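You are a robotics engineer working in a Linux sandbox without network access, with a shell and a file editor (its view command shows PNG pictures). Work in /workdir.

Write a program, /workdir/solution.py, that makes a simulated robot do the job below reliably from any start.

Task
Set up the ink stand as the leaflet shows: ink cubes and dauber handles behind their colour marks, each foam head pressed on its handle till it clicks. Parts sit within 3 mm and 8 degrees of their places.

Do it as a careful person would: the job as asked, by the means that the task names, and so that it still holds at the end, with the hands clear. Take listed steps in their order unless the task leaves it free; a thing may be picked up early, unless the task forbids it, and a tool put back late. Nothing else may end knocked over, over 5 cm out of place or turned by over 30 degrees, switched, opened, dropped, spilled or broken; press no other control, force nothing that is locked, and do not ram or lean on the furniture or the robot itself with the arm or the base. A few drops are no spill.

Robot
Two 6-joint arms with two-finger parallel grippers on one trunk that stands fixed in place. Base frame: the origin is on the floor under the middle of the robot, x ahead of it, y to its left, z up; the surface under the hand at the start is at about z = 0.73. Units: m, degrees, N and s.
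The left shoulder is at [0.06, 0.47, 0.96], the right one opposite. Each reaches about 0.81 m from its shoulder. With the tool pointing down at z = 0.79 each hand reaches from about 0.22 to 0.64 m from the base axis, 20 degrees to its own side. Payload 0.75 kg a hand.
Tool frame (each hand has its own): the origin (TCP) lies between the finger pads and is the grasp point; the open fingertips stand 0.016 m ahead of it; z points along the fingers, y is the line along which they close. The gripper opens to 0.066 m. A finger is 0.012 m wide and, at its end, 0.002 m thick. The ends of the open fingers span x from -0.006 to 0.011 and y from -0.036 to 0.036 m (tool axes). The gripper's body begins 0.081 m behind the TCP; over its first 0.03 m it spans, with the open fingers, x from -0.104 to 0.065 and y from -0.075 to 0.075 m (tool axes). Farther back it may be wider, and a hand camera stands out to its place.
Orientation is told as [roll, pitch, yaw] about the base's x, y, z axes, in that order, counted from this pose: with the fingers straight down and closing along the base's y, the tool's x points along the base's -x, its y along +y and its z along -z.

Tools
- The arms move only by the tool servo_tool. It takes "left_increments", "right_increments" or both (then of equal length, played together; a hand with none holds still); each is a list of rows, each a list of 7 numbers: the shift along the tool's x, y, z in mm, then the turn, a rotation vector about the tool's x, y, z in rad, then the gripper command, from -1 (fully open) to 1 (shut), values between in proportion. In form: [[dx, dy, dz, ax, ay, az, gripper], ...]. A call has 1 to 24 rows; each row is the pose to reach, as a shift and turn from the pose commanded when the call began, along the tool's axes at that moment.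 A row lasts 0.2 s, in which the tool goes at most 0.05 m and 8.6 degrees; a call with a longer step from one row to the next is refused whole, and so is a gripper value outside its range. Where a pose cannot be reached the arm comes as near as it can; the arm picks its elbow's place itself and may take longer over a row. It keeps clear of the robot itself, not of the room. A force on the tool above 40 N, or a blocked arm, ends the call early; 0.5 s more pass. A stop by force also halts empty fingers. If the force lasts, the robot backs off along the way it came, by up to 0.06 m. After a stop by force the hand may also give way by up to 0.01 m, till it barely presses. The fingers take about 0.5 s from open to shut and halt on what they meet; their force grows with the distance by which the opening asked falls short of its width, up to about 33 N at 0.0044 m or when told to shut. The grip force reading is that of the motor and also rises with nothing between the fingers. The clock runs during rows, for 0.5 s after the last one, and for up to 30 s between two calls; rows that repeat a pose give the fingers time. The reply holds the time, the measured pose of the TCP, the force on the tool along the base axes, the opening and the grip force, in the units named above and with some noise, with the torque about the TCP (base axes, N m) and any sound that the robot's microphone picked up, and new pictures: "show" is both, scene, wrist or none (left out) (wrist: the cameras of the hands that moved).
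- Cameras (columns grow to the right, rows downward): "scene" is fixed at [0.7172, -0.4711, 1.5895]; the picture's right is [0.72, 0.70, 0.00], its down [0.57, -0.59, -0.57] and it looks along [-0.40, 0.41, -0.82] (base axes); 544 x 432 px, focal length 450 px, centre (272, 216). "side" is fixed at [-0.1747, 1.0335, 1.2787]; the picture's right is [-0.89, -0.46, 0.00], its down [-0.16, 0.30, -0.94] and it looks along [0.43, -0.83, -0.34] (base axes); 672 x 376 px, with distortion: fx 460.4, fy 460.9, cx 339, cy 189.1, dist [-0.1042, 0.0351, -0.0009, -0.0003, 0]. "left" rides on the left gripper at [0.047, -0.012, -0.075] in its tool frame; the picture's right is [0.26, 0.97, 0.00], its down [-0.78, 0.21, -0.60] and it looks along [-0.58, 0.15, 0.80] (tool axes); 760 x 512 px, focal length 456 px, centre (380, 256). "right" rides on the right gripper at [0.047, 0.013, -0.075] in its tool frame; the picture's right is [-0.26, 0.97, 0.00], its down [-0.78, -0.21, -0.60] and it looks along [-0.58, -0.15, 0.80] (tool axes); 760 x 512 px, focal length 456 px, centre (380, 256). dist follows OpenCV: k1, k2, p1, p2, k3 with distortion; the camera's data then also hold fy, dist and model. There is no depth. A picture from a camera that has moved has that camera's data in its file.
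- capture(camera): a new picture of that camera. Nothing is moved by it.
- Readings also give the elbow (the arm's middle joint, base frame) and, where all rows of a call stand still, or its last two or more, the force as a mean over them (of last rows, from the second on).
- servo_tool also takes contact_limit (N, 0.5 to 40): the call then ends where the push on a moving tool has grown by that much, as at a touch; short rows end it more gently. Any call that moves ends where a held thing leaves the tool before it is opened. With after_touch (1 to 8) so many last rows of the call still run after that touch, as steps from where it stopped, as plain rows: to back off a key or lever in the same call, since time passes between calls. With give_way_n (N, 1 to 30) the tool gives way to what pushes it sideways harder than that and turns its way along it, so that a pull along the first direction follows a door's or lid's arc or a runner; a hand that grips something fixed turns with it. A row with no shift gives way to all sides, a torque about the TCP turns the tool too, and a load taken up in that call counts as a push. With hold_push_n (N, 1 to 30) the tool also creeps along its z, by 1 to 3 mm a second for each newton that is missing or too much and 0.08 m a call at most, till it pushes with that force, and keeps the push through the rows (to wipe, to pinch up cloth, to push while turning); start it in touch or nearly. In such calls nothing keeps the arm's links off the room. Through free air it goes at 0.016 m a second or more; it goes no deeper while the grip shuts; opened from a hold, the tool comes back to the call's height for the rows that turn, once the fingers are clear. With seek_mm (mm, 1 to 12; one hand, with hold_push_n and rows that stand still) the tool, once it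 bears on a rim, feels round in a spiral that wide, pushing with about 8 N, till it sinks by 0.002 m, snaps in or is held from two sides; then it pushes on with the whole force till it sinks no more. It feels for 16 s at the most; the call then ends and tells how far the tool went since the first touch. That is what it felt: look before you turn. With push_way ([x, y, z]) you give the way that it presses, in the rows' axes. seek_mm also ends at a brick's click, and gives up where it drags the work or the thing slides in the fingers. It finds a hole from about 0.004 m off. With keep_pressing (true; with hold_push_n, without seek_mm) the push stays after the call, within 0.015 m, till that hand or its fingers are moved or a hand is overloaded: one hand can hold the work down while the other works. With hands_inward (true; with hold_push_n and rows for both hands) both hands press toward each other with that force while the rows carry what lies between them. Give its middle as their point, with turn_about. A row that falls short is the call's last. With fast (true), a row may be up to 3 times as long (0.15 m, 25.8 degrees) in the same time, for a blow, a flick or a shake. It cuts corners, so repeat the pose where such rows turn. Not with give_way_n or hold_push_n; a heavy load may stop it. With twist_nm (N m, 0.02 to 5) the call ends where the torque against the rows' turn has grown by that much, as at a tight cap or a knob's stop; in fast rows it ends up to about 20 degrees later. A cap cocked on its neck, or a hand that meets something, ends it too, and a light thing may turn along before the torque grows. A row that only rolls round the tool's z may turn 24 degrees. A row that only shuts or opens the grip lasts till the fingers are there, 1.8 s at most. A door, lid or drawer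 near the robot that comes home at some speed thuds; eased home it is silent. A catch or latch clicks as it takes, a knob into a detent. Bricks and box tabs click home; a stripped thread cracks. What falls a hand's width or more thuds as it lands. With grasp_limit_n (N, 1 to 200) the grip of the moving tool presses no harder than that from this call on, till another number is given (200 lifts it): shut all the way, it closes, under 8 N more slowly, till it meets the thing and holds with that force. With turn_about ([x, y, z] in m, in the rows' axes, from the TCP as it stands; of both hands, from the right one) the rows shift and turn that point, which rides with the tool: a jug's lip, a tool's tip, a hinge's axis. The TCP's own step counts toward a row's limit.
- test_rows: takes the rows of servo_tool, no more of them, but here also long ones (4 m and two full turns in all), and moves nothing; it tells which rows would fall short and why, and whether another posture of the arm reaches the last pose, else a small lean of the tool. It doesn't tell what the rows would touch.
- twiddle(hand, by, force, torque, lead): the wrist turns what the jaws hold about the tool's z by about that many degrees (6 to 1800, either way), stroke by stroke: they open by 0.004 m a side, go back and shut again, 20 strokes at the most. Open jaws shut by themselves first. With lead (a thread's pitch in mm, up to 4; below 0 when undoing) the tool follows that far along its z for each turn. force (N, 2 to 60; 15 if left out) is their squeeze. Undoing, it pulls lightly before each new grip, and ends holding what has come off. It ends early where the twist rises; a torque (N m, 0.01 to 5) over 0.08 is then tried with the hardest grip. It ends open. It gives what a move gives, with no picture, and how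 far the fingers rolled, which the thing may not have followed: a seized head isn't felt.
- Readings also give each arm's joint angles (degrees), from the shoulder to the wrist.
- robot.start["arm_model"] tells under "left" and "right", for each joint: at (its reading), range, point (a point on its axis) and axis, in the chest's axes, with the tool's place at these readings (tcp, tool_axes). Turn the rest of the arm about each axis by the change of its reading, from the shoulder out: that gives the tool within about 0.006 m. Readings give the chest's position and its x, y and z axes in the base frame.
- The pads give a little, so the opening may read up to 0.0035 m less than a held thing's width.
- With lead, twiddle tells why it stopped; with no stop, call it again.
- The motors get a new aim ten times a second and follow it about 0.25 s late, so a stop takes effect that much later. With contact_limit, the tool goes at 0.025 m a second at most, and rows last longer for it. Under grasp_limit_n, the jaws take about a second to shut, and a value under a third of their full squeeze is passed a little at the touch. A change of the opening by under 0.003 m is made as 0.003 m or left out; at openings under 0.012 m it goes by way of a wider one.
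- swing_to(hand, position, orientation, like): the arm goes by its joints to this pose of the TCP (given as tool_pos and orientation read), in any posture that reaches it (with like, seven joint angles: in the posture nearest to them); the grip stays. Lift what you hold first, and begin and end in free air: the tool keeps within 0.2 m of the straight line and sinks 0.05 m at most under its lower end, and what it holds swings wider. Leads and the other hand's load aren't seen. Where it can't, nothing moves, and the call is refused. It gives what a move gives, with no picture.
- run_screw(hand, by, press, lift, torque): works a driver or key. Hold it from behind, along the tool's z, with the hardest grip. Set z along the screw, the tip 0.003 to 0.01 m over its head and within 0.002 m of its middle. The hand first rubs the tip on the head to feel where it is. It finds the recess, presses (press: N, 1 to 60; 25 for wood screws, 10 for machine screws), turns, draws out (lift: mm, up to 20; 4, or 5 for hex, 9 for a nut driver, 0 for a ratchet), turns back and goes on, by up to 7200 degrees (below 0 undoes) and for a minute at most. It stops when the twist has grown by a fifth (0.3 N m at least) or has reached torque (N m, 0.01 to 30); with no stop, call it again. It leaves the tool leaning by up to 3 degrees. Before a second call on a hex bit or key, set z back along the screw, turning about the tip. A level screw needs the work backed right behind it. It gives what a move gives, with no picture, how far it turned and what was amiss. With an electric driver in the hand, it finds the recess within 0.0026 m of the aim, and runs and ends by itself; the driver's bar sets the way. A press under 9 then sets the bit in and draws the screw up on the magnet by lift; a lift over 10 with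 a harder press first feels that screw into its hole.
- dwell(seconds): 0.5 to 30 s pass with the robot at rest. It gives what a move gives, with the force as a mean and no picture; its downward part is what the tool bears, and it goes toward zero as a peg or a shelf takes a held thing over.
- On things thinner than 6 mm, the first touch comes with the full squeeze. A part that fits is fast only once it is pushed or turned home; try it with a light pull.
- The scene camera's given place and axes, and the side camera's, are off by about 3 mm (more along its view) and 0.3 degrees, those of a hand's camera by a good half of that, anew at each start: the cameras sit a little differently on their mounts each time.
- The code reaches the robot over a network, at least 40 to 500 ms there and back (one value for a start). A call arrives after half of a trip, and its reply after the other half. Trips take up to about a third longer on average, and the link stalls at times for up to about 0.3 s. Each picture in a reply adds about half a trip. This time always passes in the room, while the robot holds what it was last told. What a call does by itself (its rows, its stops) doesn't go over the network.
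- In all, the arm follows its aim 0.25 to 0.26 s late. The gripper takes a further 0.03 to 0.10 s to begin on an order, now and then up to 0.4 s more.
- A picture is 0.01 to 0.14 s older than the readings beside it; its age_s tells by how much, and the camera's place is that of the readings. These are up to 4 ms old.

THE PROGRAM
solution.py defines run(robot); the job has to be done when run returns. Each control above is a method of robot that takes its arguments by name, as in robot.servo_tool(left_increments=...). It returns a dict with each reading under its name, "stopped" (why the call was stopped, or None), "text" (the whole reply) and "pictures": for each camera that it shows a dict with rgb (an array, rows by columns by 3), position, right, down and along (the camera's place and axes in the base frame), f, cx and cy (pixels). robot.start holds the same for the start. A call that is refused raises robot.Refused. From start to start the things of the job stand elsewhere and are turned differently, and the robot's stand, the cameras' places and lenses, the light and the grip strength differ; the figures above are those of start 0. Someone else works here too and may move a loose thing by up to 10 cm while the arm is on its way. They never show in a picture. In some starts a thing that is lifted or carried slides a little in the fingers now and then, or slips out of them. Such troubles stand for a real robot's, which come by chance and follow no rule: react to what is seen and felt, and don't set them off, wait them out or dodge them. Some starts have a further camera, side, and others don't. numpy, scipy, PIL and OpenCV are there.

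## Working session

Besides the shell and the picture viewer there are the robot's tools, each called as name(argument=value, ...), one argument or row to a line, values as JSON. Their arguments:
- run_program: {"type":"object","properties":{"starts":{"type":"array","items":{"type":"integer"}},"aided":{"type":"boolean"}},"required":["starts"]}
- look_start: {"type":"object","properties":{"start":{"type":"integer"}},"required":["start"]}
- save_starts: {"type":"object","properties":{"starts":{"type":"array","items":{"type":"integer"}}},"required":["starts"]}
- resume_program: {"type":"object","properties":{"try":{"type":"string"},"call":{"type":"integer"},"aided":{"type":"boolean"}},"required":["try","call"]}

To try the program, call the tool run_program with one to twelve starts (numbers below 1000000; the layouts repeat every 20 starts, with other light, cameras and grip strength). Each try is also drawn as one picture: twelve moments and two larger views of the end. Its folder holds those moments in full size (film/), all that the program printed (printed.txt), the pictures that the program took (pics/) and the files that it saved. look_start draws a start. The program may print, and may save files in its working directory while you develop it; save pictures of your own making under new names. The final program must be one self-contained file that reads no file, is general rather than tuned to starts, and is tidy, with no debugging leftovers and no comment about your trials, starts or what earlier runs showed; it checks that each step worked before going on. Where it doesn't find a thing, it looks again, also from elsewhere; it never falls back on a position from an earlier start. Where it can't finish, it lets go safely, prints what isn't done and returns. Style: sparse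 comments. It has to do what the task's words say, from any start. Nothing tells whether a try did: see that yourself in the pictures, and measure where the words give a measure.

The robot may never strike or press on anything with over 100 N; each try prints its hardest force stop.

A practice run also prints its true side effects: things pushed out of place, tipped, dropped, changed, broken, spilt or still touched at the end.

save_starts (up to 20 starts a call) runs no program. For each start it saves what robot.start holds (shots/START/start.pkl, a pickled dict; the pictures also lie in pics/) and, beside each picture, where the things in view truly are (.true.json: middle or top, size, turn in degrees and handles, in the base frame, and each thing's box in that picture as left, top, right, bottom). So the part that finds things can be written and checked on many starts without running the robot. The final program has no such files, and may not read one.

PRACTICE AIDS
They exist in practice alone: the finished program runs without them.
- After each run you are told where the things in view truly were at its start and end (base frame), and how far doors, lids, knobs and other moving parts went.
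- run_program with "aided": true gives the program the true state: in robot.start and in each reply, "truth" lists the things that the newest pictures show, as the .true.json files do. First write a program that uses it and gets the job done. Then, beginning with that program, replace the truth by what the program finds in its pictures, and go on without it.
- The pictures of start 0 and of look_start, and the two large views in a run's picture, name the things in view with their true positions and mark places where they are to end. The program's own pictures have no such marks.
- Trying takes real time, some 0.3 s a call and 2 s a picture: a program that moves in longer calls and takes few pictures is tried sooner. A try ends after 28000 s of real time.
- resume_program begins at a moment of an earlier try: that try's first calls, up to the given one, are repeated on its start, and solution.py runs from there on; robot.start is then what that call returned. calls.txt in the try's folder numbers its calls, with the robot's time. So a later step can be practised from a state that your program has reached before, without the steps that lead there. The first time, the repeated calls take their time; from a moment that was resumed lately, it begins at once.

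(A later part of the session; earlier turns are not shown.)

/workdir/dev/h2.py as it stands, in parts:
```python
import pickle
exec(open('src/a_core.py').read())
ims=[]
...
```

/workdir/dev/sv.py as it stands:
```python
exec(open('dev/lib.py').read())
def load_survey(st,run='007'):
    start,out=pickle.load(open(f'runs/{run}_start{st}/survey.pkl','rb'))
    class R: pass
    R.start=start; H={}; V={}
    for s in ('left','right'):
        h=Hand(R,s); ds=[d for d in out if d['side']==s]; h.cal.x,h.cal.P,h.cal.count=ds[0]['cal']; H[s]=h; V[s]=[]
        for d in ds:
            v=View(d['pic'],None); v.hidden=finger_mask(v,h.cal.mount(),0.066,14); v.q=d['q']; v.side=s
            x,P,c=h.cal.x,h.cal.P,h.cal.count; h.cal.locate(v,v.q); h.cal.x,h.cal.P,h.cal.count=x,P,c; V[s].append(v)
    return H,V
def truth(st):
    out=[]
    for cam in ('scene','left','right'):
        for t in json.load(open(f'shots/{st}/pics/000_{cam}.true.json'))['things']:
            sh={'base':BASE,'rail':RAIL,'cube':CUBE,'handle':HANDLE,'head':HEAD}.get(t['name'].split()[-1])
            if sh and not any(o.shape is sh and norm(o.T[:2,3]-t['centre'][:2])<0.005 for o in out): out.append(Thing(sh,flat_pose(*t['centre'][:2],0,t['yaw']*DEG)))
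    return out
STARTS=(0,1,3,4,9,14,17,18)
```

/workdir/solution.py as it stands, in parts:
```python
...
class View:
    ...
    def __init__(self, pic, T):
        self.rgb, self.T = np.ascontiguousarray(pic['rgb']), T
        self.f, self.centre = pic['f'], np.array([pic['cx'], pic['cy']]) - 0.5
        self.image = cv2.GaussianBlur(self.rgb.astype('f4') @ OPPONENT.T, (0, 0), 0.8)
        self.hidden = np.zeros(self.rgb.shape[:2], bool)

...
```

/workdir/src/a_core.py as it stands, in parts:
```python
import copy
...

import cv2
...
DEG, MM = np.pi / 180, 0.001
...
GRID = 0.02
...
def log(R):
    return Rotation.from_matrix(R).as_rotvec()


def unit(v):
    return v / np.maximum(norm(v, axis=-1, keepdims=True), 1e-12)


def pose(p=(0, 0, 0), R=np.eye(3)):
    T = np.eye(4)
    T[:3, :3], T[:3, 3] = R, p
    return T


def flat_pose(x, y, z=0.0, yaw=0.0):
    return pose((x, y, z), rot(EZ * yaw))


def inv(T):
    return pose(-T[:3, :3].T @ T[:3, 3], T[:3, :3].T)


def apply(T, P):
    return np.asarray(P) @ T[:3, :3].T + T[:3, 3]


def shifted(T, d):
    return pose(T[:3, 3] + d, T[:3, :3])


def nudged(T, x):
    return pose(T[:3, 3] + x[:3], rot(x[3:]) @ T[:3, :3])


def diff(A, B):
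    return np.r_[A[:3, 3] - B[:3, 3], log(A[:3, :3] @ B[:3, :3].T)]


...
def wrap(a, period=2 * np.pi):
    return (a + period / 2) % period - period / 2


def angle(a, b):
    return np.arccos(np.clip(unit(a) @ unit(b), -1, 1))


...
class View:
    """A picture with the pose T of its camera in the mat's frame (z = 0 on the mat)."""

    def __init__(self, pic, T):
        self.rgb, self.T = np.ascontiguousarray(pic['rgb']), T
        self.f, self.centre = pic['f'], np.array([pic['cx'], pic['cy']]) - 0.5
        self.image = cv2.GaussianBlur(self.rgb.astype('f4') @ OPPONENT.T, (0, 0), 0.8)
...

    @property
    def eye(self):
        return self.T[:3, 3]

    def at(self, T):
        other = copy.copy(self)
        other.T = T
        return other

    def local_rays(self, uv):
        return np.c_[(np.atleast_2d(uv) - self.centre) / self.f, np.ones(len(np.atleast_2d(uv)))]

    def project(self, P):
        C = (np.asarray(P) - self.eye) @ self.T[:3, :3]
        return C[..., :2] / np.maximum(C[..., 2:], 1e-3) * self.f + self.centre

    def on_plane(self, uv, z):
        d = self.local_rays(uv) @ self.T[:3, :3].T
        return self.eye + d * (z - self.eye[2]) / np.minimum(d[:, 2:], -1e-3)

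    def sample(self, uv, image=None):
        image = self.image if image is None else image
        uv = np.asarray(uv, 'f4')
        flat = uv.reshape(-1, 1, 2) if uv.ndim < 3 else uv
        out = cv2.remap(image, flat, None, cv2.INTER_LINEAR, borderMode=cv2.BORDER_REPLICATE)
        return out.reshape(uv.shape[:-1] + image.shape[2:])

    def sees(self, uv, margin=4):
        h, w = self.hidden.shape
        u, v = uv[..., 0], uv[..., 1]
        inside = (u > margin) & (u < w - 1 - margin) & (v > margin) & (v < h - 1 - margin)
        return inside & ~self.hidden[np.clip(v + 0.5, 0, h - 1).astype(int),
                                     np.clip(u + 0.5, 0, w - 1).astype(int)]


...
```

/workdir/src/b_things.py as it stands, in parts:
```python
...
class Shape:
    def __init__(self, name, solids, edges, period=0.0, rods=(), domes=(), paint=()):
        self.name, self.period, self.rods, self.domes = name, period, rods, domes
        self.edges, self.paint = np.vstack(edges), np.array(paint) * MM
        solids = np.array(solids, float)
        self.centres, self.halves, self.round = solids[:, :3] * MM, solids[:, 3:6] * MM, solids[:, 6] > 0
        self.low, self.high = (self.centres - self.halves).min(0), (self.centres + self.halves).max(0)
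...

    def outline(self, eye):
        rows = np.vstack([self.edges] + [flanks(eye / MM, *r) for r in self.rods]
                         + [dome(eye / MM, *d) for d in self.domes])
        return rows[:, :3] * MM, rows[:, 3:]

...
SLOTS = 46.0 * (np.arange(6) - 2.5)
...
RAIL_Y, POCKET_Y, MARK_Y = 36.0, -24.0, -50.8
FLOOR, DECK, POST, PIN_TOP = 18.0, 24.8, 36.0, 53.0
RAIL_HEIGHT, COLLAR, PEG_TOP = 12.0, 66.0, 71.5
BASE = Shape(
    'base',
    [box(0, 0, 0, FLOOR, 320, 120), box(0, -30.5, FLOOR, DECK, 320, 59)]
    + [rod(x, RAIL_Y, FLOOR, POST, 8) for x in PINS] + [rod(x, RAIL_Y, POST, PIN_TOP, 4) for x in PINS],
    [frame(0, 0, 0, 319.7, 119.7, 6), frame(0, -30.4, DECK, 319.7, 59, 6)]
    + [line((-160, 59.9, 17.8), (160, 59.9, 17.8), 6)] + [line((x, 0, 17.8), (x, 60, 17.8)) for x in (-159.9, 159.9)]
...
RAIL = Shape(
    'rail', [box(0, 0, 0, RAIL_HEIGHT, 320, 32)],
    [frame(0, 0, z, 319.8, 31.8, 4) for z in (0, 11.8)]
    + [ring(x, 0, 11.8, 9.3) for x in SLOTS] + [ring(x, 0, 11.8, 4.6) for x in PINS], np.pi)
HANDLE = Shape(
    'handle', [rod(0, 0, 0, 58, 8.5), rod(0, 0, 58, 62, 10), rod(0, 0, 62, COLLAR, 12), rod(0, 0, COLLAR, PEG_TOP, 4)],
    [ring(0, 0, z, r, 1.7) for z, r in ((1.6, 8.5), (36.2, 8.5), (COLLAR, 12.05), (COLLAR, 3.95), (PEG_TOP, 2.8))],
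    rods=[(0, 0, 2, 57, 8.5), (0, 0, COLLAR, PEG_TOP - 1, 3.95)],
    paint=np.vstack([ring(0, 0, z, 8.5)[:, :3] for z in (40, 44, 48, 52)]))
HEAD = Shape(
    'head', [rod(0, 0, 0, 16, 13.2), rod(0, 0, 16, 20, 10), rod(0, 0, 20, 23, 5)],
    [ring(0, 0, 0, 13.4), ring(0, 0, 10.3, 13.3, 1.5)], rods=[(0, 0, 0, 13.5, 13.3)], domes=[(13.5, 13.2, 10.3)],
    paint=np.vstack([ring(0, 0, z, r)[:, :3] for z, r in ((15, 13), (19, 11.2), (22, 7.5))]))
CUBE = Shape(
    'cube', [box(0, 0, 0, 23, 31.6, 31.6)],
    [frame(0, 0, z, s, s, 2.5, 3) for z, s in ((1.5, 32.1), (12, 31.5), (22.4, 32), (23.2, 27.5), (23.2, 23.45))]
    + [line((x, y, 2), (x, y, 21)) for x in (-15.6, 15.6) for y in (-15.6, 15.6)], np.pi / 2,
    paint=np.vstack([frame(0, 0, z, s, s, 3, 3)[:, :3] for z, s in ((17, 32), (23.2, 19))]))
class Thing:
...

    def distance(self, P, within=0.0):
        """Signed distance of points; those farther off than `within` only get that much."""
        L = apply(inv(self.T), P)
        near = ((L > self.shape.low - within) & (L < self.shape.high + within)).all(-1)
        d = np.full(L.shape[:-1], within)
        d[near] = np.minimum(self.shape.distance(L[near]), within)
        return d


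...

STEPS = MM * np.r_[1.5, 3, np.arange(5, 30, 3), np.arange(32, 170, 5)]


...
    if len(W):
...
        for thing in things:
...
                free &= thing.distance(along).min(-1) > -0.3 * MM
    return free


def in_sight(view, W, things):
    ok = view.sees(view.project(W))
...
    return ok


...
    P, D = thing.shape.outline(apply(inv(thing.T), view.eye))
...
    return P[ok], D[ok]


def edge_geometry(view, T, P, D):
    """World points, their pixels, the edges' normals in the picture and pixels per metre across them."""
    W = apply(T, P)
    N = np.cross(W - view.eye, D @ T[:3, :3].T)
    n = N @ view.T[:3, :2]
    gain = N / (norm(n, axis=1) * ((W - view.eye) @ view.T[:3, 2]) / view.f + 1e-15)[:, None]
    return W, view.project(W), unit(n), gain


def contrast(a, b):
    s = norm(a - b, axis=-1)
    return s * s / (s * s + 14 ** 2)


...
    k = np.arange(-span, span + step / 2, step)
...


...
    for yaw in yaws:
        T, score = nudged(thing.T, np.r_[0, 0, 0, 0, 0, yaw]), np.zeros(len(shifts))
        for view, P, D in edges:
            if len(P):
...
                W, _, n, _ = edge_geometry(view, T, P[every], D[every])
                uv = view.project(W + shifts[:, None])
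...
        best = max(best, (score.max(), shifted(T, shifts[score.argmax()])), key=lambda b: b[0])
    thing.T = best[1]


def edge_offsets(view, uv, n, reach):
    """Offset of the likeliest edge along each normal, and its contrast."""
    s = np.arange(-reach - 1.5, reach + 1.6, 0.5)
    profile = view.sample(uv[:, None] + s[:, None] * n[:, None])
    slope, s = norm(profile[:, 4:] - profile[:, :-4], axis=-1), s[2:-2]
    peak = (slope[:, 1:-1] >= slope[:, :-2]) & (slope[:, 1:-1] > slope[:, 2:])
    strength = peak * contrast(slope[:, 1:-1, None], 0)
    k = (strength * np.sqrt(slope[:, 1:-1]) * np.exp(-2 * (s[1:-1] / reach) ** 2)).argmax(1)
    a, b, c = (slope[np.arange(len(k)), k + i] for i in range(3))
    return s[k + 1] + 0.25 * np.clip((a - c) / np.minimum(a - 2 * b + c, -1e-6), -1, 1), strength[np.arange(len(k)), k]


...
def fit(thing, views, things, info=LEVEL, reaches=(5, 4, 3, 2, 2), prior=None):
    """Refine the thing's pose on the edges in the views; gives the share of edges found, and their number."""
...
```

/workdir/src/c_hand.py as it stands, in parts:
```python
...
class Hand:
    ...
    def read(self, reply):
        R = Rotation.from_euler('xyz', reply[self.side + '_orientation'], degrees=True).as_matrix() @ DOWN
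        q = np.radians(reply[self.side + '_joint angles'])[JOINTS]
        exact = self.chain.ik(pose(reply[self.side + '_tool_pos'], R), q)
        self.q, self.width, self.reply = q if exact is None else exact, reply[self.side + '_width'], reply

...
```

View /workdir/v/a.png

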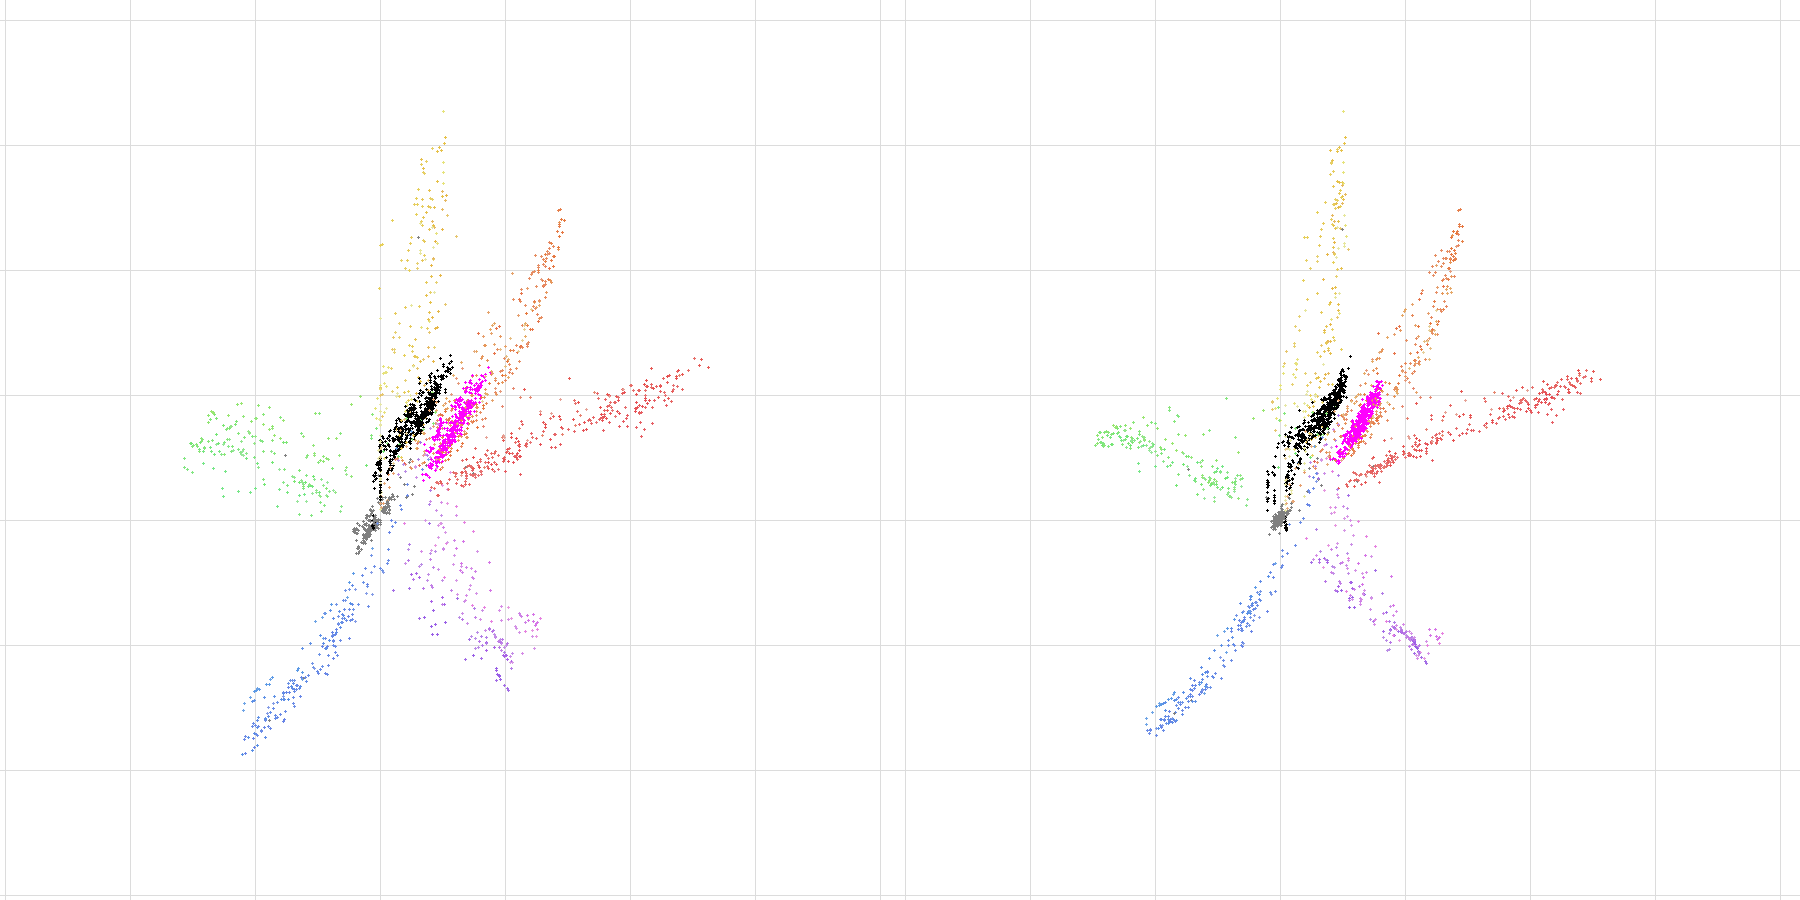

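```bash
cd /workdir && python - <<'EOF'
s=open('src/b_things.py').read()
a=s.index("STEPS = MM"); b=s.index("def edge_geometry")
s=s[:a]+'''STEPS = MM * np.r_[1.5, 3, np.arange(5, 30, 3), np.arange(32, 170, 5)]


def unhidden(view, W, things):
    along = W[:, None] + STEPS[:, None] * unit(view.eye - W)[:, None]
    free = np.ones(len(W), bool)
    if len(W):
        low, high = along.min((0, 1)), along.max((0, 1))
        for thing in things:
            if (thing.corners.max(0) > low).all() and (thing.corners.min(0) < high).all():
                free &= thing.distance(along).min(-1) > -0.3 * MM
    return free


def in_sight(view, W, things):
    ok = view.sees(view.project(W))
    ok[ok] = unhidden(view, W[ok], things)
    return ok


def visible_edges(thing, view, things, test=in_sight):
    P, D = thing.shape.outline(apply(inv(thing.T), view.eye))
    ok = test(view, apply(thing.T, P), {thing, *things})
    return P[ok], D[ok]


'''+s[b:]
a=s.index("def search("); b=s.index("def edge_offsets")
s=s[:a]+'''def square(span, step):
    k = np.arange(-span, span + step / 2, step)
    return np.array([(x, y, 0) for x in k for y in k])


def search(thing, views, things, shifts, yaws=(0.0,), width=1.2):
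    """Of these shifts and turns, take the one with which the thing's edges meet the most contrast."""
    edges = [(view, *visible_edges(thing, view, things, unhidden)) for view in views]
    best = -np.inf, thing.T
    for yaw in yaws:
        T, score = nudged(thing.T, np.r_[0, 0, 0, 0, 0, yaw]), np.zeros(len(shifts))
        for view, P, D in edges:
            if len(P):
                every = slice(None, None, len(P) // 200 + 1)
                W, _, n, _ = edge_geometry(view, T, P[every], D[every])
                uv = view.project(W + shifts[:, None])
                found = contrast(view.sample(uv + width * n), view.sample(uv - width * n))
                score += every.step * (view.sees(uv) * (found - 0.3)).sum(1)
        best = max(best, (score.max(), shifted(T, shifts[score.argmax()])), key=lambda b: b[0])
    thing.T = best[1]


'''+s[b:]
s=s.replace('''    def distance(self, P, within=0.0):''','''    @property
    def corners(self):
        return apply(self.T, self.shape.corners)

    def distance(self, P, within=0.0):''')
s=s.replace('''(self.centres + self.halves).max(0)
''','''(self.centres + self.halves).max(0)
        self.corners = np.array(list(itertools.product(*zip(self.low, self.high))))
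''')
open('src/b_things.py','w').write(s)
s=open('src/a_core.py').read()
s=s.replace("import copy\n","import copy\nimport itertools\n",1)
open('src/a_core.py','w').write(s)
EOF
cat > src/b_tfind.py <<'EOF'


# ---------------------------------------------------------------- finding things

HUES = np.array([26, 57, 82, 152, 242, 318]) * DEG
VIVID = np.array([0.35, 0.72, 0.6, 0.2, 0.25, 0.25])
TABLE = -0.009


def chroma(view):
    """Hue and saturation of each pixel as a complex number, with the mat as grey."""
    if view.chroma is None:
        r, g, b = cv2.split(np.log(cv2.GaussianBlur(view.rgb.astype('f4'), (0, 0), 1.0) + 8))
        c = (r - g) + 1j * ((r + g) / 2 - b)
        grey = c[(np.abs(c) < 0.22) & (g > 4.3) & (g < 5.3) & ~view.hidden]
        view.chroma = c - (np.median(grey.real) + 1j * np.median(grey.imag) if len(grey) > 3000 else 0)
    return view.chroma


def nearest_colour(c):
    return np.abs(wrap(np.angle(c)[..., None] - HUES.astype('f4'))).argmin(-1)


def patches(view, mask, least):
    mask = cv2.morphologyEx((mask & ~view.hidden).astype('u1'), cv2.MORPH_OPEN, np.ones((3, 3), 'u1'))
    count, labels, stats, middles = cv2.connectedComponentsWithStats(mask)
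    return [(stats[k, 4], middles[k], labels, k) for k in range(1, count) if stats[k, 4] >= least]


def colour_spots(view):
    """(area, colour, pixel) of each vivid patch."""
    c = chroma(view)
    colour = nearest_colour(c)
    vivid = np.abs(c) > VIVID[colour]
    return [(area, k, uv) for k in range(6) for area, uv, *_ in patches(view, vivid & (colour == k), 40)]


def paint_seen(thing, views, things):
    W, seen = apply(thing.T, thing.shape.paint), [np.zeros(0)]
    for view in views:
        u, v = np.round(view.project(W[in_sight(view, W, {thing, *things})])).astype(int).T
        seen.append(chroma(view)[v, u])
    return np.concatenate(seen)


def paint_match(thing, views, things):
    c = paint_seen(thing, views, things)
    good = (nearest_colour(c) == thing.colour) & (np.abs(c) > 0.6 * VIVID[thing.colour])
    return good.mean() if len(c) >= 6 else None


def facing(views, point, margin=-20):
    return [view for view in views if view.sees(view.project(point), margin)]


def find_base(views):
    """Two colour marks at the right distance give a guess, which the edges must bear out."""
    guesses = []
    for view in views:
        marks = [(k, view.on_plane(uv, DECK * MM)[0]) for _, k, uv in colour_spots(view)]
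        for (i, a), (j, b) in itertools.permutations(marks, 2):
            if i < j and abs(norm(b - a) - (SLOTS[j] - SLOTS[i]) * MM) < 0.003:
                T = flat_pose(*a[:2], 0, np.arctan2(*(b - a)[1::-1])) @ pose((-SLOTS[i] * MM, -MARK_Y * MM, 0))
                guesses.append(T)
    votes = [sum(norm(diff(T, other) * (1, 1, 1, 0, 0, 0.1)) < 0.008 for other in guesses) for T in guesses]
    for k in np.argsort(votes)[::-1][:12]:
        base = Thing(BASE, guesses[k])
        search(base, views, [], square(0.005, 0.00125), np.arange(-3, 3.1, 0.75) * DEG, 1.5)
        quality, count = fit(base, views, [])
        if quality > 0.58 and count > 250:
            return base
    return None


def find_rail(views, things):
    best = 0.62, None
    strips = []
    for view in views:
        c = chroma(view)
        brown = (np.abs(np.angle(c) - 50 * DEG) < 9 * DEG) & (np.abs(np.abs(c) - 0.55) < 0.3)
        strips += [(area, view, labels, k) for area, _, labels, k in patches(view, brown, 1500)]
    for _, view, labels, k in sorted(strips, key=lambda s: -s[0])[:10]:
        P = view.on_plane(np.argwhere(labels == k)[::7, ::-1], RAIL_HEIGHT * MM)
        (x, y), (a, b), turn = cv2.minAreaRect(P[:, :2].astype('f4'))
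        if not (0.02 < min(a, b) < 0.05 and 0.06 < max(a, b) < 0.36):
            continue
        rail = Thing(RAIL, flat_pose(x, y, 0, (turn + 90 * (b > a)) * DEG))
        search(rail, [view], things, square(0.008, 0.002)[:, :2] @ [rail.T[:3, 1], 3 * rail.T[:3, 0]],
               np.arange(-3, 3.1, 1) * DEG, 2.5)
        search(rail, views, things, np.arange(-0.15, 0.15, 0.001)[:, None] * rail.T[:3, 0], width=2)
        search(rail, views, things, square(0.004, 0.001), np.arange(-2, 2.1, 0.5) * DEG)
        quality, count = fit(rail, views, things)
        if count > 200 and quality > best[0]:
            best = quality, rail
    return best[1]


UPRIGHT = [(shape, np.eye(4), shape.period) for shape in (HANDLE, HEAD, CUBE)]


def try_part(shape, rest, period, colour, view, uv, level, views, things):
    """Fit a part that lies in this rest pose under the pixel; gives its score and the part."""
    patch = apply(rest, shape.paint).mean(0)
    spot = view.on_plane(uv, level + patch[2])[0]
    part = Thing(shape, pose(spot - patch) @ rest, colour)
    views = facing(views, spot)
    tries = []
    for yaw in np.arange(0, period + 1e-6, 45 * DEG)[:-1] if period else [0]:
        part.T = pose(spot) @ flat_pose(0, 0, 0, yaw) @ pose(-patch) @ rest
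        if (paint_match(part, views, things) or 0) < 0.2:
            continue
        turns = np.arange(-20, 21, 5) * DEG if period else (0.0,)
        search(part, views, things, square(0.012, 0.0015), turns, 2)
        search(part, views, things, square(0.002, 0.0005), np.array(turns) / 5)
        quality, count = fit(part, views, things, reaches=(3, 2, 2))
        match = paint_match(part, views, things) or 0
        tries.append((quality * min(1, count / 60, 0.3 + match), part.T))
    score, part.T = max(tries, key=lambda t: t[0], default=(0, part.T))
    return score, part


def find_parts(views, things, rests, inside):
    """Parts under the vivid patches that none of the known things accounts for."""
    found = []
    spots = [(area * view.eye[2] ** 2, colour, uv, view) for view in views for area, colour, uv in colour_spots(view)]
    for _, colour, uv, view in sorted(spots, key=lambda s: -s[0]):
        known = things + [part for _, part in found]
        ray = np.linspace(view.on_plane(uv, 0.11)[0], view.on_plane(uv, 0)[0], 60)
        if not inside(ray[-12]) or any(t.distance(ray, 0.002).min() < 0.002 for t in known):
            continue
        for level in (0, TABLE):
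            score, part = max((try_part(*rest, colour, view, uv, level, views, known) for rest in rests),
                              key=lambda t: t[0])
            if score > 0.52:
                found.append((score, part))
                break
    return found
EOF
sed -i "s/        self.hidden = np.zeros(self.rgb.shape\[:2\], bool)/        self.hidden, self.chroma = np.zeros(self.rgb.shape[:2], bool), None/" src/a_core.py
cat > dev/c2.py <<'EOF'
exec(open('dev/sv.py').read())
_tp=try_part; TR=[]
def try_part(*a):
    r=_tp(*a); TR.append(r); return r
def scene(st):
    H,VV=load_survey(st); t0=time.time()
    B={s:find_base(V) for s,V in VV.items()}
    d=B['left'].T[:3,3]-B['right'].T[:3,3]; sh=np.round(d/GRID)*GRID
    for v in VV['right']: v.T=shifted(v.T,sh)
    V=[v for s in VV for v in VV[s] if v.locked]; b=B['left']; fit(b,V,[]); t1=time.time()
    r=find_rail(V,[b]); t2=time.time(); TR.clear()
    F=find_parts(V,[b,r],UPRIGHT,lambda p:abs(p[0]-b.T[0,3]+0.05)<0.24 and abs(p[1]-b.T[1,3])<0.46); t3=time.time()
    TT=truth(st); C=b.T@inv(TT[0].T)
    err=[min(norm((C@t.T)[:2,3]-o.T[:2,3]) for o in [r]+[p for _,p in F] if o.shape is t.shape)*1e3 for t in TT[1:]]
    kinds={str(p) for _,p in F}
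    false=[(round(s,2),str(p)) for s,p in TR if s>0.35 and not any(o.shape is p.shape and norm(o.T[:2,3]-p.T[:2,3])<0.003 for _,o in F)]
    print(st,'snap res',np.round((d-sh)*1e3,1),'n',len(F),len(kinds),'maxerr %.1f'%max(err),'t %.1f %.1f %.1f'%(t1-t0,t2-t1,t3-t2),len(TR),'low',[(round(s,2),str(p)) for s,p in sorted(F,key=lambda f:f[0])[:3]],'false',sorted(false)[::-1][:4])
    return H,V,b,r,F
if __name__=='__main__':
    np.set_printoptions(legacy='1.25')
    for st in STARTS: scene(st)
EOF
python dev/c2.py
```

```text
Traceback (most recent call last):
  File "/workdir/dev/c2.py", line 1, in <module>
    exec(open('dev/sv.py').read())
    ~~~~^^^^^^^^^^^^^^^^^^^^^^^^^^
  File "<string>", line 1, in <module>
  File "<string>", line 2, in <module>
  File "/workdir/src/b_tfind.py", line 98, in <module>
    UPRIGHT = [(shape, np.eye(4), shape.period) for shape in (HANDLE, HEAD, CUBE)]
                                                              ^^^^^^
NameError: name 'HANDLE' is not defined
```

```bash
cd /workdir && ls -la . src dev && wc -l src/*.py dev/*.py
```

```text
.:
total 68
drwxr-xr-x  9 agent agent  4096 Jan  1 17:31 .
drwxr-xr-x 22 root  root   4096 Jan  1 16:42 ..
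drwxr-xr-x  2 agent agent  4096 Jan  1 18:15 dev
drwxr-xr-x  2 agent agent  4096 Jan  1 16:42 pics
drwxr-xr-x 17 agent agent  4096 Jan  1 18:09 runs
drwxr-xr-x 22 agent agent  4096 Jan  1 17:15 shots
-rw-r--r--  1 agent agent 31021 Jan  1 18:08 solution.py
drwxr-xr-x  2 agent agent  4096 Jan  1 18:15 src
drwxr-xr-x  3 agent agent  4096 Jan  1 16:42 start0
drwxr-xr-x  2 agent agent  4096 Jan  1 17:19 v

dev:
total 100488
drwxr-xr-x 2 agent agent     4096 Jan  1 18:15 .
drwxr-xr-x 9 agent agent     4096 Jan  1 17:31 ..
-rw-r--r-- 1 agent agent     3177 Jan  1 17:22 base.py
-rw-r--r-- 1 agent agent     1835 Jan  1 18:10 c1.py
-rw-r--r-- 1 agent agent     1264 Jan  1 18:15 c2.py
-rw-r--r-- 1 agent agent     3493 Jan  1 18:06 dims.py
-rw-r--r-- 1 agent agent     1744 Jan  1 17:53 f1.py
-rw-r--r-- 1 agent agent      810 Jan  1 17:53 f2.py
-rw-r--r-- 1 agent agent     1146 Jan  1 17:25 g1.py
-rw-r--r-- 1 agent agent     3905 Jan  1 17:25 g2.py
-rw-r--r-- 1 agent agent     2502 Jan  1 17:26 g3.py
-rw-r--r-- 1 agent agent     1536 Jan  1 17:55 h1.py
-rw-r--r-- 1 agent agent      790 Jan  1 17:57 h2.py
-rw-r--r-- 1 agent agent     1396 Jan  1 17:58 lib.py
-rw-r--r-- 1 agent agent      312 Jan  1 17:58 m1.py
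-rw-r--r-- 1 agent agent     1138 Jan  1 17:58 m2.py
-rw-r--r-- 1 agent agent     1096 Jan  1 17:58 m3.py
-rw-r--r-- 1 agent agent      597 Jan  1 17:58 m4.py
-rw-r--r-- 1 agent agent      951 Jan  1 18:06 m5.py
-rw-r--r-- 1 agent agent     1745 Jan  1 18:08 survey0.py
-rw-r--r-- 1 agent agent     1057 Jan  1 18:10 sv.py
-rw-r--r-- 1 agent agent     1149 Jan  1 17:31 t1.py
-rw-r--r-- 1 agent agent     1137 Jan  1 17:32 t2.py
-rw-r--r-- 1 agent agent     1428 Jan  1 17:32 t3.py
-rw-r--r-- 1 agent agent 51398326 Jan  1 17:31 views6.pkl
-rw-r--r-- 1 agent agent 51398326 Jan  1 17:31 views8.pkl

src:
total 52
drwxr-xr-x 2 agent agent  4096 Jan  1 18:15 .
drwxr-xr-x 9 agent agent  4096 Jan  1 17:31 ..
-rw-r--r-- 1 agent agent 12439 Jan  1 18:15 a_core.py
-rw-r--r-- 1 agent agent  6216 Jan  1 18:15 b_tfind.py
-rw-r--r-- 1 agent agent 11418 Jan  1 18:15 b_things.py
-rw-r--r-- 1 agent agent  5980 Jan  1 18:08 c_hand.py
  323 src/a_core.py
  137 src/b_tfind.py
  247 src/b_things.py
  137 src/c_hand.py
   63 dev/base.py
   28 dev/c1.py
   21 dev/c2.py
   39 dev/dims.py
   32 dev/f1.py
   18 dev/f2.py
   22 dev/g1.py
   76 dev/g2.py
   45 dev/g3.py
   27 dev/h1.py
   13 dev/h2.py
   21 dev/lib.py
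    6 dev/m1.py
   20 dev/m2.py
   25 dev/m3.py
   14 dev/m4.py
   16 dev/m5.py
   32 dev/survey0.py
   19 dev/sv.py
   18 dev/t1.py
   24 dev/t2.py
   25 dev/t3.py
 1448 total
```

```bash
cd /workdir && cat src/a_core.py
```

```text
import copy
import itertools

import cv2
import numpy as np
from numpy.linalg import norm
from scipy import ndimage
from scipy.spatial.transform import Rotation

DEG, MM = np.pi / 180, 0.001
EX, EY, EZ = np.eye(3)
DOWN = np.diag([-1.0, 1.0, -1.0])
JOINTS = [0, 1, 3, 4, 5, 6]
GRID = 0.02
MAT_Z = 0.739
OPPONENT = np.array([[0.33, 0.34, 0.33], [1.2, -1.2, 0], [0.6, 0.6, -1.2]], 'f4')


# ---------------------------------------------------------------- geometry

def rot(w):
    return cv2.Rodrigues(np.asarray(w, float))[0]


def log(R):
    return Rotation.from_matrix(R).as_rotvec()


def unit(v):
    return v / np.maximum(norm(v, axis=-1, keepdims=True), 1e-12)


def pose(p=(0, 0, 0), R=np.eye(3)):
    T = np.eye(4)
    T[:3, :3], T[:3, 3] = R, p
    return T


def flat_pose(x, y, z=0.0, yaw=0.0):
    return pose((x, y, z), rot(EZ * yaw))


def inv(T):
    return pose(-T[:3, :3].T @ T[:3, 3], T[:3, :3].T)


def apply(T, P):
    return np.asarray(P) @ T[:3, :3].T + T[:3, 3]


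def shifted(T, d):
    return pose(T[:3, 3] + d, T[:3, :3])


def nudged(T, x):
    return pose(T[:3, 3] + x[:3], rot(x[3:]) @ T[:3, :3])


def diff(A, B):
    return np.r_[A[:3, 3] - B[:3, 3], log(A[:3, :3] @ B[:3, :3].T)]


def yaw_of(T):
    return np.arctan2(T[1, 0], T[0, 0])


def wrap(a, period=2 * np.pi):
    return (a + period / 2) % period - period / 2


def angle(a, b):
    return np.arccos(np.clip(unit(a) @ unit(b), -1, 1))


def turn_onto(a, b):
    return rot(unit(np.cross(a, b) + 1e-10 * EX) * angle(a, b))


def robust(e, scale):
    return 1 / (1 + (e / scale) ** 2) ** 2


class Chain:
    def __init__(self, start, side):
        model = start['arm_model'][side]
        chest = np.array([0, 0, start['chest position'][2]])
        self.at = np.radians(model['at'])[JOINTS]
        self.limits = np.radians(model['range'])[JOINTS]
        self.points = np.array(model['point'])[JOINTS] + chest
        self.axes = unit(np.array(model['axis'])[JOINTS])
        axes = Rotation.from_matrix(np.array(model['tool_axes']).T).as_matrix()
        self.tool = pose(np.array(model['tcp']) + chest, axes)
        self.shoulder = self.points[1]
        self.hand_length = norm(self.tool[:3, 3] - self.points[4])

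    def frames(self, q):
        R, t, axes, points = np.eye(3), np.zeros(3), np.empty((6, 3)), np.empty((6, 3))
        for i in range(6):
            axes[i], points[i] = R @ self.axes[i], R @ self.points[i] + t
            R = R @ rot(self.axes[i] * (q[i] - self.at[i]))
            t = points[i] - R @ self.points[i]
        return pose(t, R) @ self.tool, axes, points

    def fk(self, q):
        return self.frames(q)[0]

    def jacobian(self, q):
        T, axes, points = self.frames(q)
        return T, np.vstack([np.cross(axes, T[:3, 3] - points).T, axes.T])

    def ik(self, T, q):
        q = np.array(q, float)
        for _ in range(50):
            now, J = self.jacobian(q)
            e = diff(T, now)
            if np.abs(e).max() < 2e-6:
                return q
            step = np.linalg.solve(J.T @ J + 1e-6 * np.eye(6), J.T @ e)
            q += step * min(1, 0.35 / np.abs(step).max())
        return None


# ---------------------------------------------------------------- pictures

def camera_pose(pic):
    axes = np.array([pic['right'], pic['down'], pic['along']]).T
    return pose(pic['position'], Rotation.from_matrix(axes).as_matrix())


class View:
    """A picture with the pose T of its camera in the mat's frame (z = 0 on the mat)."""

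    def __init__(self, pic, T):
        self.rgb, self.T = np.ascontiguousarray(pic['rgb']), T
        self.f, self.centre = pic['f'], np.array([pic['cx'], pic['cy']]) - 0.5
        self.image = cv2.GaussianBlur(self.rgb.astype('f4') @ OPPONENT.T, (0, 0), 0.8)
        self.hidden, self.chroma = np.zeros(self.rgb.shape[:2], bool), None

    @property
    def eye(self):
        return self.T[:3, 3]

    def at(self, T):
        other = copy.copy(self)
        other.T = T
        return other

    def local_rays(self, uv):
        return np.c_[(np.atleast_2d(uv) - self.centre) / self.f, np.ones(len(np.atleast_2d(uv)))]

    def project(self, P):
        C = (np.asarray(P) - self.eye) @ self.T[:3, :3]
        return C[..., :2] / np.maximum(C[..., 2:], 1e-3) * self.f + self.centre

    def on_plane(self, uv, z):
        d = self.local_rays(uv) @ self.T[:3, :3].T
        return self.eye + d * (z - self.eye[2]) / np.minimum(d[:, 2:], -1e-3)

    def sample(self, uv, image=None):
        image = self.image if image is None else image
        uv = np.asarray(uv, 'f4')
        flat = uv.reshape(-1, 1, 2) if uv.ndim < 3 else uv
        out = cv2.remap(image, flat, None, cv2.INTER_LINEAR, borderMode=cv2.BORDER_REPLICATE)
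        return out.reshape(uv.shape[:-1] + image.shape[2:])

    def sees(self, uv, margin=4):
        h, w = self.hidden.shape
        u, v = uv[..., 0], uv[..., 1]
        inside = (u > margin) & (u < w - 1 - margin) & (v > margin) & (v < h - 1 - margin)
        return inside & ~self.hidden[np.clip(v + 0.5, 0, h - 1).astype(int),
                                     np.clip(u + 0.5, 0, w - 1).astype(int)]


def grid_ridges(view):
    """Points and normals of the thin bright lines on the grey mat."""
    G = cv2.GaussianBlur(np.log(view.rgb.astype('f4').mean(2) + 10), (0, 0), 1.2)
    gx, gy = (cv2.Sobel(G, cv2.CV_32F, *o) / 8 for o in ((1, 0), (0, 1)))
    xx, xy, yy = (cv2.Sobel(G, cv2.CV_32F, *o) / 4 for o in ((2, 0), (1, 1), (0, 2)))
    low = (xx + yy) / 2 - np.hypot((xx - yy) / 2, xy)
    w = np.maximum(-low, 0) * (xx + yy < 0)
    th = np.arctan2(cv2.GaussianBlur(-2 * xy * w, (0, 0), 2.5),
                    cv2.GaussianBlur((yy - xx) * w, (0, 0), 2.5)) / 2
    nx, ny = np.cos(th), np.sin(th)
    bend = xx * nx * nx + 2 * xy * nx * ny + yy * ny * ny
    t = -(gx * nx + gy * ny) / np.minimum(bend, -1e-6)
    r, g, b = cv2.split(cv2.medianBlur(view.rgb, 7).astype('f4'))
    grey = (r < 1.3 * b) & (r > 0.62 * b) & (np.abs(2 * g / (r + b + 1) - 1) < 0.12) & (g > 35) & (g < 225)
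    ok = cv2.erode((grey & ~view.hidden).astype('u1'), np.ones((5, 5), 'u1'), borderValue=0) > 0
    ok &= (bend < -0.005) & (bend < 0.8 * low) & (np.abs(t * nx) < 0.55) & (np.abs(t * ny) < 0.55)
    v, u = np.nonzero(ok)
    n = np.c_[nx[ok], ny[ok]]
    uv = np.c_[u, v] + t[ok][:, None] * n
    if len(uv) == 0:
        return uv, n
    keep = np.linspace(0, len(uv) - 1, min(len(uv), 30000)).astype(int)
    uv, n = uv[keep], n[keep]
    before, at, after = (view.sample(uv + k * n, G) for k in (-4, 0, 4))
    lo, hi = at - np.maximum(before, after), at - np.minimum(before, after)
    keep = (lo > 0.018) & (lo > 0.4 * hi)
    return uv[keep], n[keep]


def line_planes(view, uv, n):
    return unit(np.cross(view.local_rays(uv), np.c_[-n[:, 1], n[:, 0], np.zeros(len(n))]))


def refine_on_grid(view, uv, n, T, prior, info, scales):
    """Camera pose that puts the ridge points on grid lines: (pose, information, share, count)."""
    rays, planes = view.local_rays(uv), line_planes(view, uv, n)
    M = planes @ T[:3, :3].T
    across = (np.abs(M[:, 1]) >= np.abs(M[:, 0])).astype(int)
    keep = (np.abs(M[:, :2]).min(1) < 0.09) & ((rays @ T[2, :3]) < -0.3)
    rays, across = rays[keep], across[keep]
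    if len(rays) < 60:
        return None
    i, E = np.arange(len(rays)), np.eye(3)[across]
    for scale in scales:
        d = rays @ T[:3, :3].T
        s = (d[:, :2] / -d[:, 2:])[i, across]
        slope = (E + s[:, None] * EZ) / -d[:, 2:]
        pixel = T[2, 3] * norm((slope @ T[:3, :3])[:, :2], axis=1) / view.f
        e = wrap(T[:2, 3][across] + T[2, 3] * s, GRID) / pixel
        J = np.c_[E + s[:, None] * EZ, T[2, 3] * np.cross(d, slope)] / pixel[:, None]
        Jw = J * robust(e, scale)[:, None] * 0.5
        T = nudged(T, np.linalg.solve(Jw.T @ J + info, info @ diff(prior, T) - Jw.T @ e))
    return T, Jw.T @ J, np.mean(np.abs(e) < 1), np.sum(np.abs(e) < 1)


def search_grid(view, uv, n, T):
    """Lock onto the grid from a pose that may be off by several degrees."""
    if len(uv) < 400:
        return None
    planes, R = line_planes(view, uv, n), T[:3, :3]
    line = np.cross(planes @ R.T, EZ)
    R = rot(-EZ * np.angle(np.exp(4j * np.arctan2(line[:, 1], line[:, 0])).sum()) / 4) @ R
    for scale in (0.15, 0.1, 0.07, 0.05, 0.035, 0.035, 0.025, 0.025):
        M = planes @ R.T
        E = np.eye(3)[(np.abs(M[:, 1]) < np.abs(M[:, 0])).astype(int)]
        e, J = (M * E).sum(1), np.cross(M, E)
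        Jw = J * robust(e, scale)[:, None]
        R = rot(-np.linalg.solve(Jw.T @ J + 0.1 * np.eye(3), Jw.T @ e)) @ R
    keep = np.nonzero((np.abs(e) < 0.08) & (view.local_rays(uv) @ R[2] < -0.3))[0]
    if len(keep) < 300:
        return None
    keep = keep[np.linspace(0, len(keep) - 1, 700).astype(int)]
    rays, across = view.local_rays(uv[keep]), E[keep, 0].astype(int)
    heights = T[2, 3] + np.arange(-0.024, 0.025, 0.002)
    best = (0, None)
    for a in np.arange(-3, 3.1, 0.5) * DEG:
        for b in np.arange(-3, 3.1, 0.5) * DEG:
            Q = rot((a, b, 0)) @ R
            d = rays @ Q.T
            s = (d[:, :2] / -d[:, 2:])[np.arange(len(d)), across]
            sums = np.exp(2j * np.pi / GRID * heights[:, None] * s) @ np.eye(2)[across]
            k = np.abs(sums).sum(1).argmax()
            if np.abs(sums[k]).sum() > best[0]:
                xy = T[:2, 3] + wrap(-np.angle(sums[k]) / (2 * np.pi) * GRID - T[:2, 3], GRID)
                best = np.abs(sums[k]).sum(), pose((*xy, heights[k]), Q)
    return refine_on_grid(view, uv, n, best[1], best[1], np.eye(6), (3, 2, 1.5, 1, 0.7, 0.5, 0.5))


class Calibration:
    """True tool and camera poses in the mat's frame from the joint readings.

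    x: joint offsets (6), shift and turn of the arm's foot (6), of the camera's mount (6)."""
    PRIOR = np.r_[np.array([0.01, 0.7, 0.7, 4, 2.5, 4]) * DEG, 0.05, 0.05, 0.008, 0.3 * DEG, 0.3 * DEG,
                  10 * DEG, [0.002] * 3, [0.2 * DEG] * 3]
    PLAY = np.diag(np.r_[[0.0007] * 3, [0.17 * DEG] * 3] ** 2)

    def __init__(self, chain, mount):
        self.chain, self.nominal_mount = chain, mount
        self.x, self.P = np.zeros(18), np.diag(self.PRIOR ** 2)
        self.count = 0

    def foot(self, x=None):
        x = self.x if x is None else x
        return pose(x[6:9] + self.chain.shoulder - EZ * MAT_Z, rot(x[9:12])) @ pose(-self.chain.shoulder)

    def mount(self, x=None):
        return nudged(self.nominal_mount, (self.x if x is None else x)[12:])

    def tool(self, q, x=None):
        x = self.x if x is None else x
        return self.foot(x) @ self.chain.fk(q + x[:6])

    def joints(self, T, near):
        q = self.chain.ik(inv(self.foot()) @ T, near + self.x[:6])
        return None if q is None else q - self.x[:6]

    def camera(self, q, x=None):
        x = self.x if x is None else x
        T = self.tool(q, x) @ self.mount(x)
        return T, np.array([diff(self.tool(q, y) @ self.mount(y), T) for y in x + 1e-5 * np.eye(18)]).T / 1e-5

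    def learn(self, q, seen, info):
        x, noise = self.x, self.PLAY + np.linalg.inv(info + np.eye(6))
        for _ in range(3 if self.count < 6 else 1):
            T, H = self.camera(q, x)
            K = self.P @ H.T @ np.linalg.inv(H @ self.P @ H.T + noise)
            x = self.x + K @ (diff(seen, T) + H @ (x - self.x))
        self.x, self.P = x, self.P - K @ H @ self.P
        self.count += 1

    def locate(self, view, q):
        """Set the view's pose and its uncertainty from the readings and the mat's grid."""
        T, H = self.camera(q)
        spread = H @ self.P @ H.T + self.PLAY
        info = np.linalg.inv(spread)
        view.T, view.info, view.locked = T, info, False
        uv, n = grid_ridges(view)
        fit = None
        if self.count >= 2 and len(uv):
            fit = refine_on_grid(view, uv, n, T, T, info, (8, 6, 4, 3, 2, 1.5, 1, 0.7, 0.5, 0.5))
        if (fit is None or fit[2] < 0.8) and self.count < 8:
            fit = search_grid(view, uv, n, T)
        if fit is None or fit[2] < 0.7 or fit[3] < 150:
            return
        options = [shifted(fit[0], (i * GRID, j * GRID, 0)) for i in (-1, 0, 1) for j in (-1, 0, 1)]
        misfits = [diff(o, T) @ info @ diff(o, T) for o in options]
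        if min(misfits) < 150:
            view.T, view.info, view.locked = options[np.argmin(misfits)], info + fit[1], True
            if fit[3] > 600 and min(misfits) < 60:
                self.learn(q, view.T, fit[1])
```

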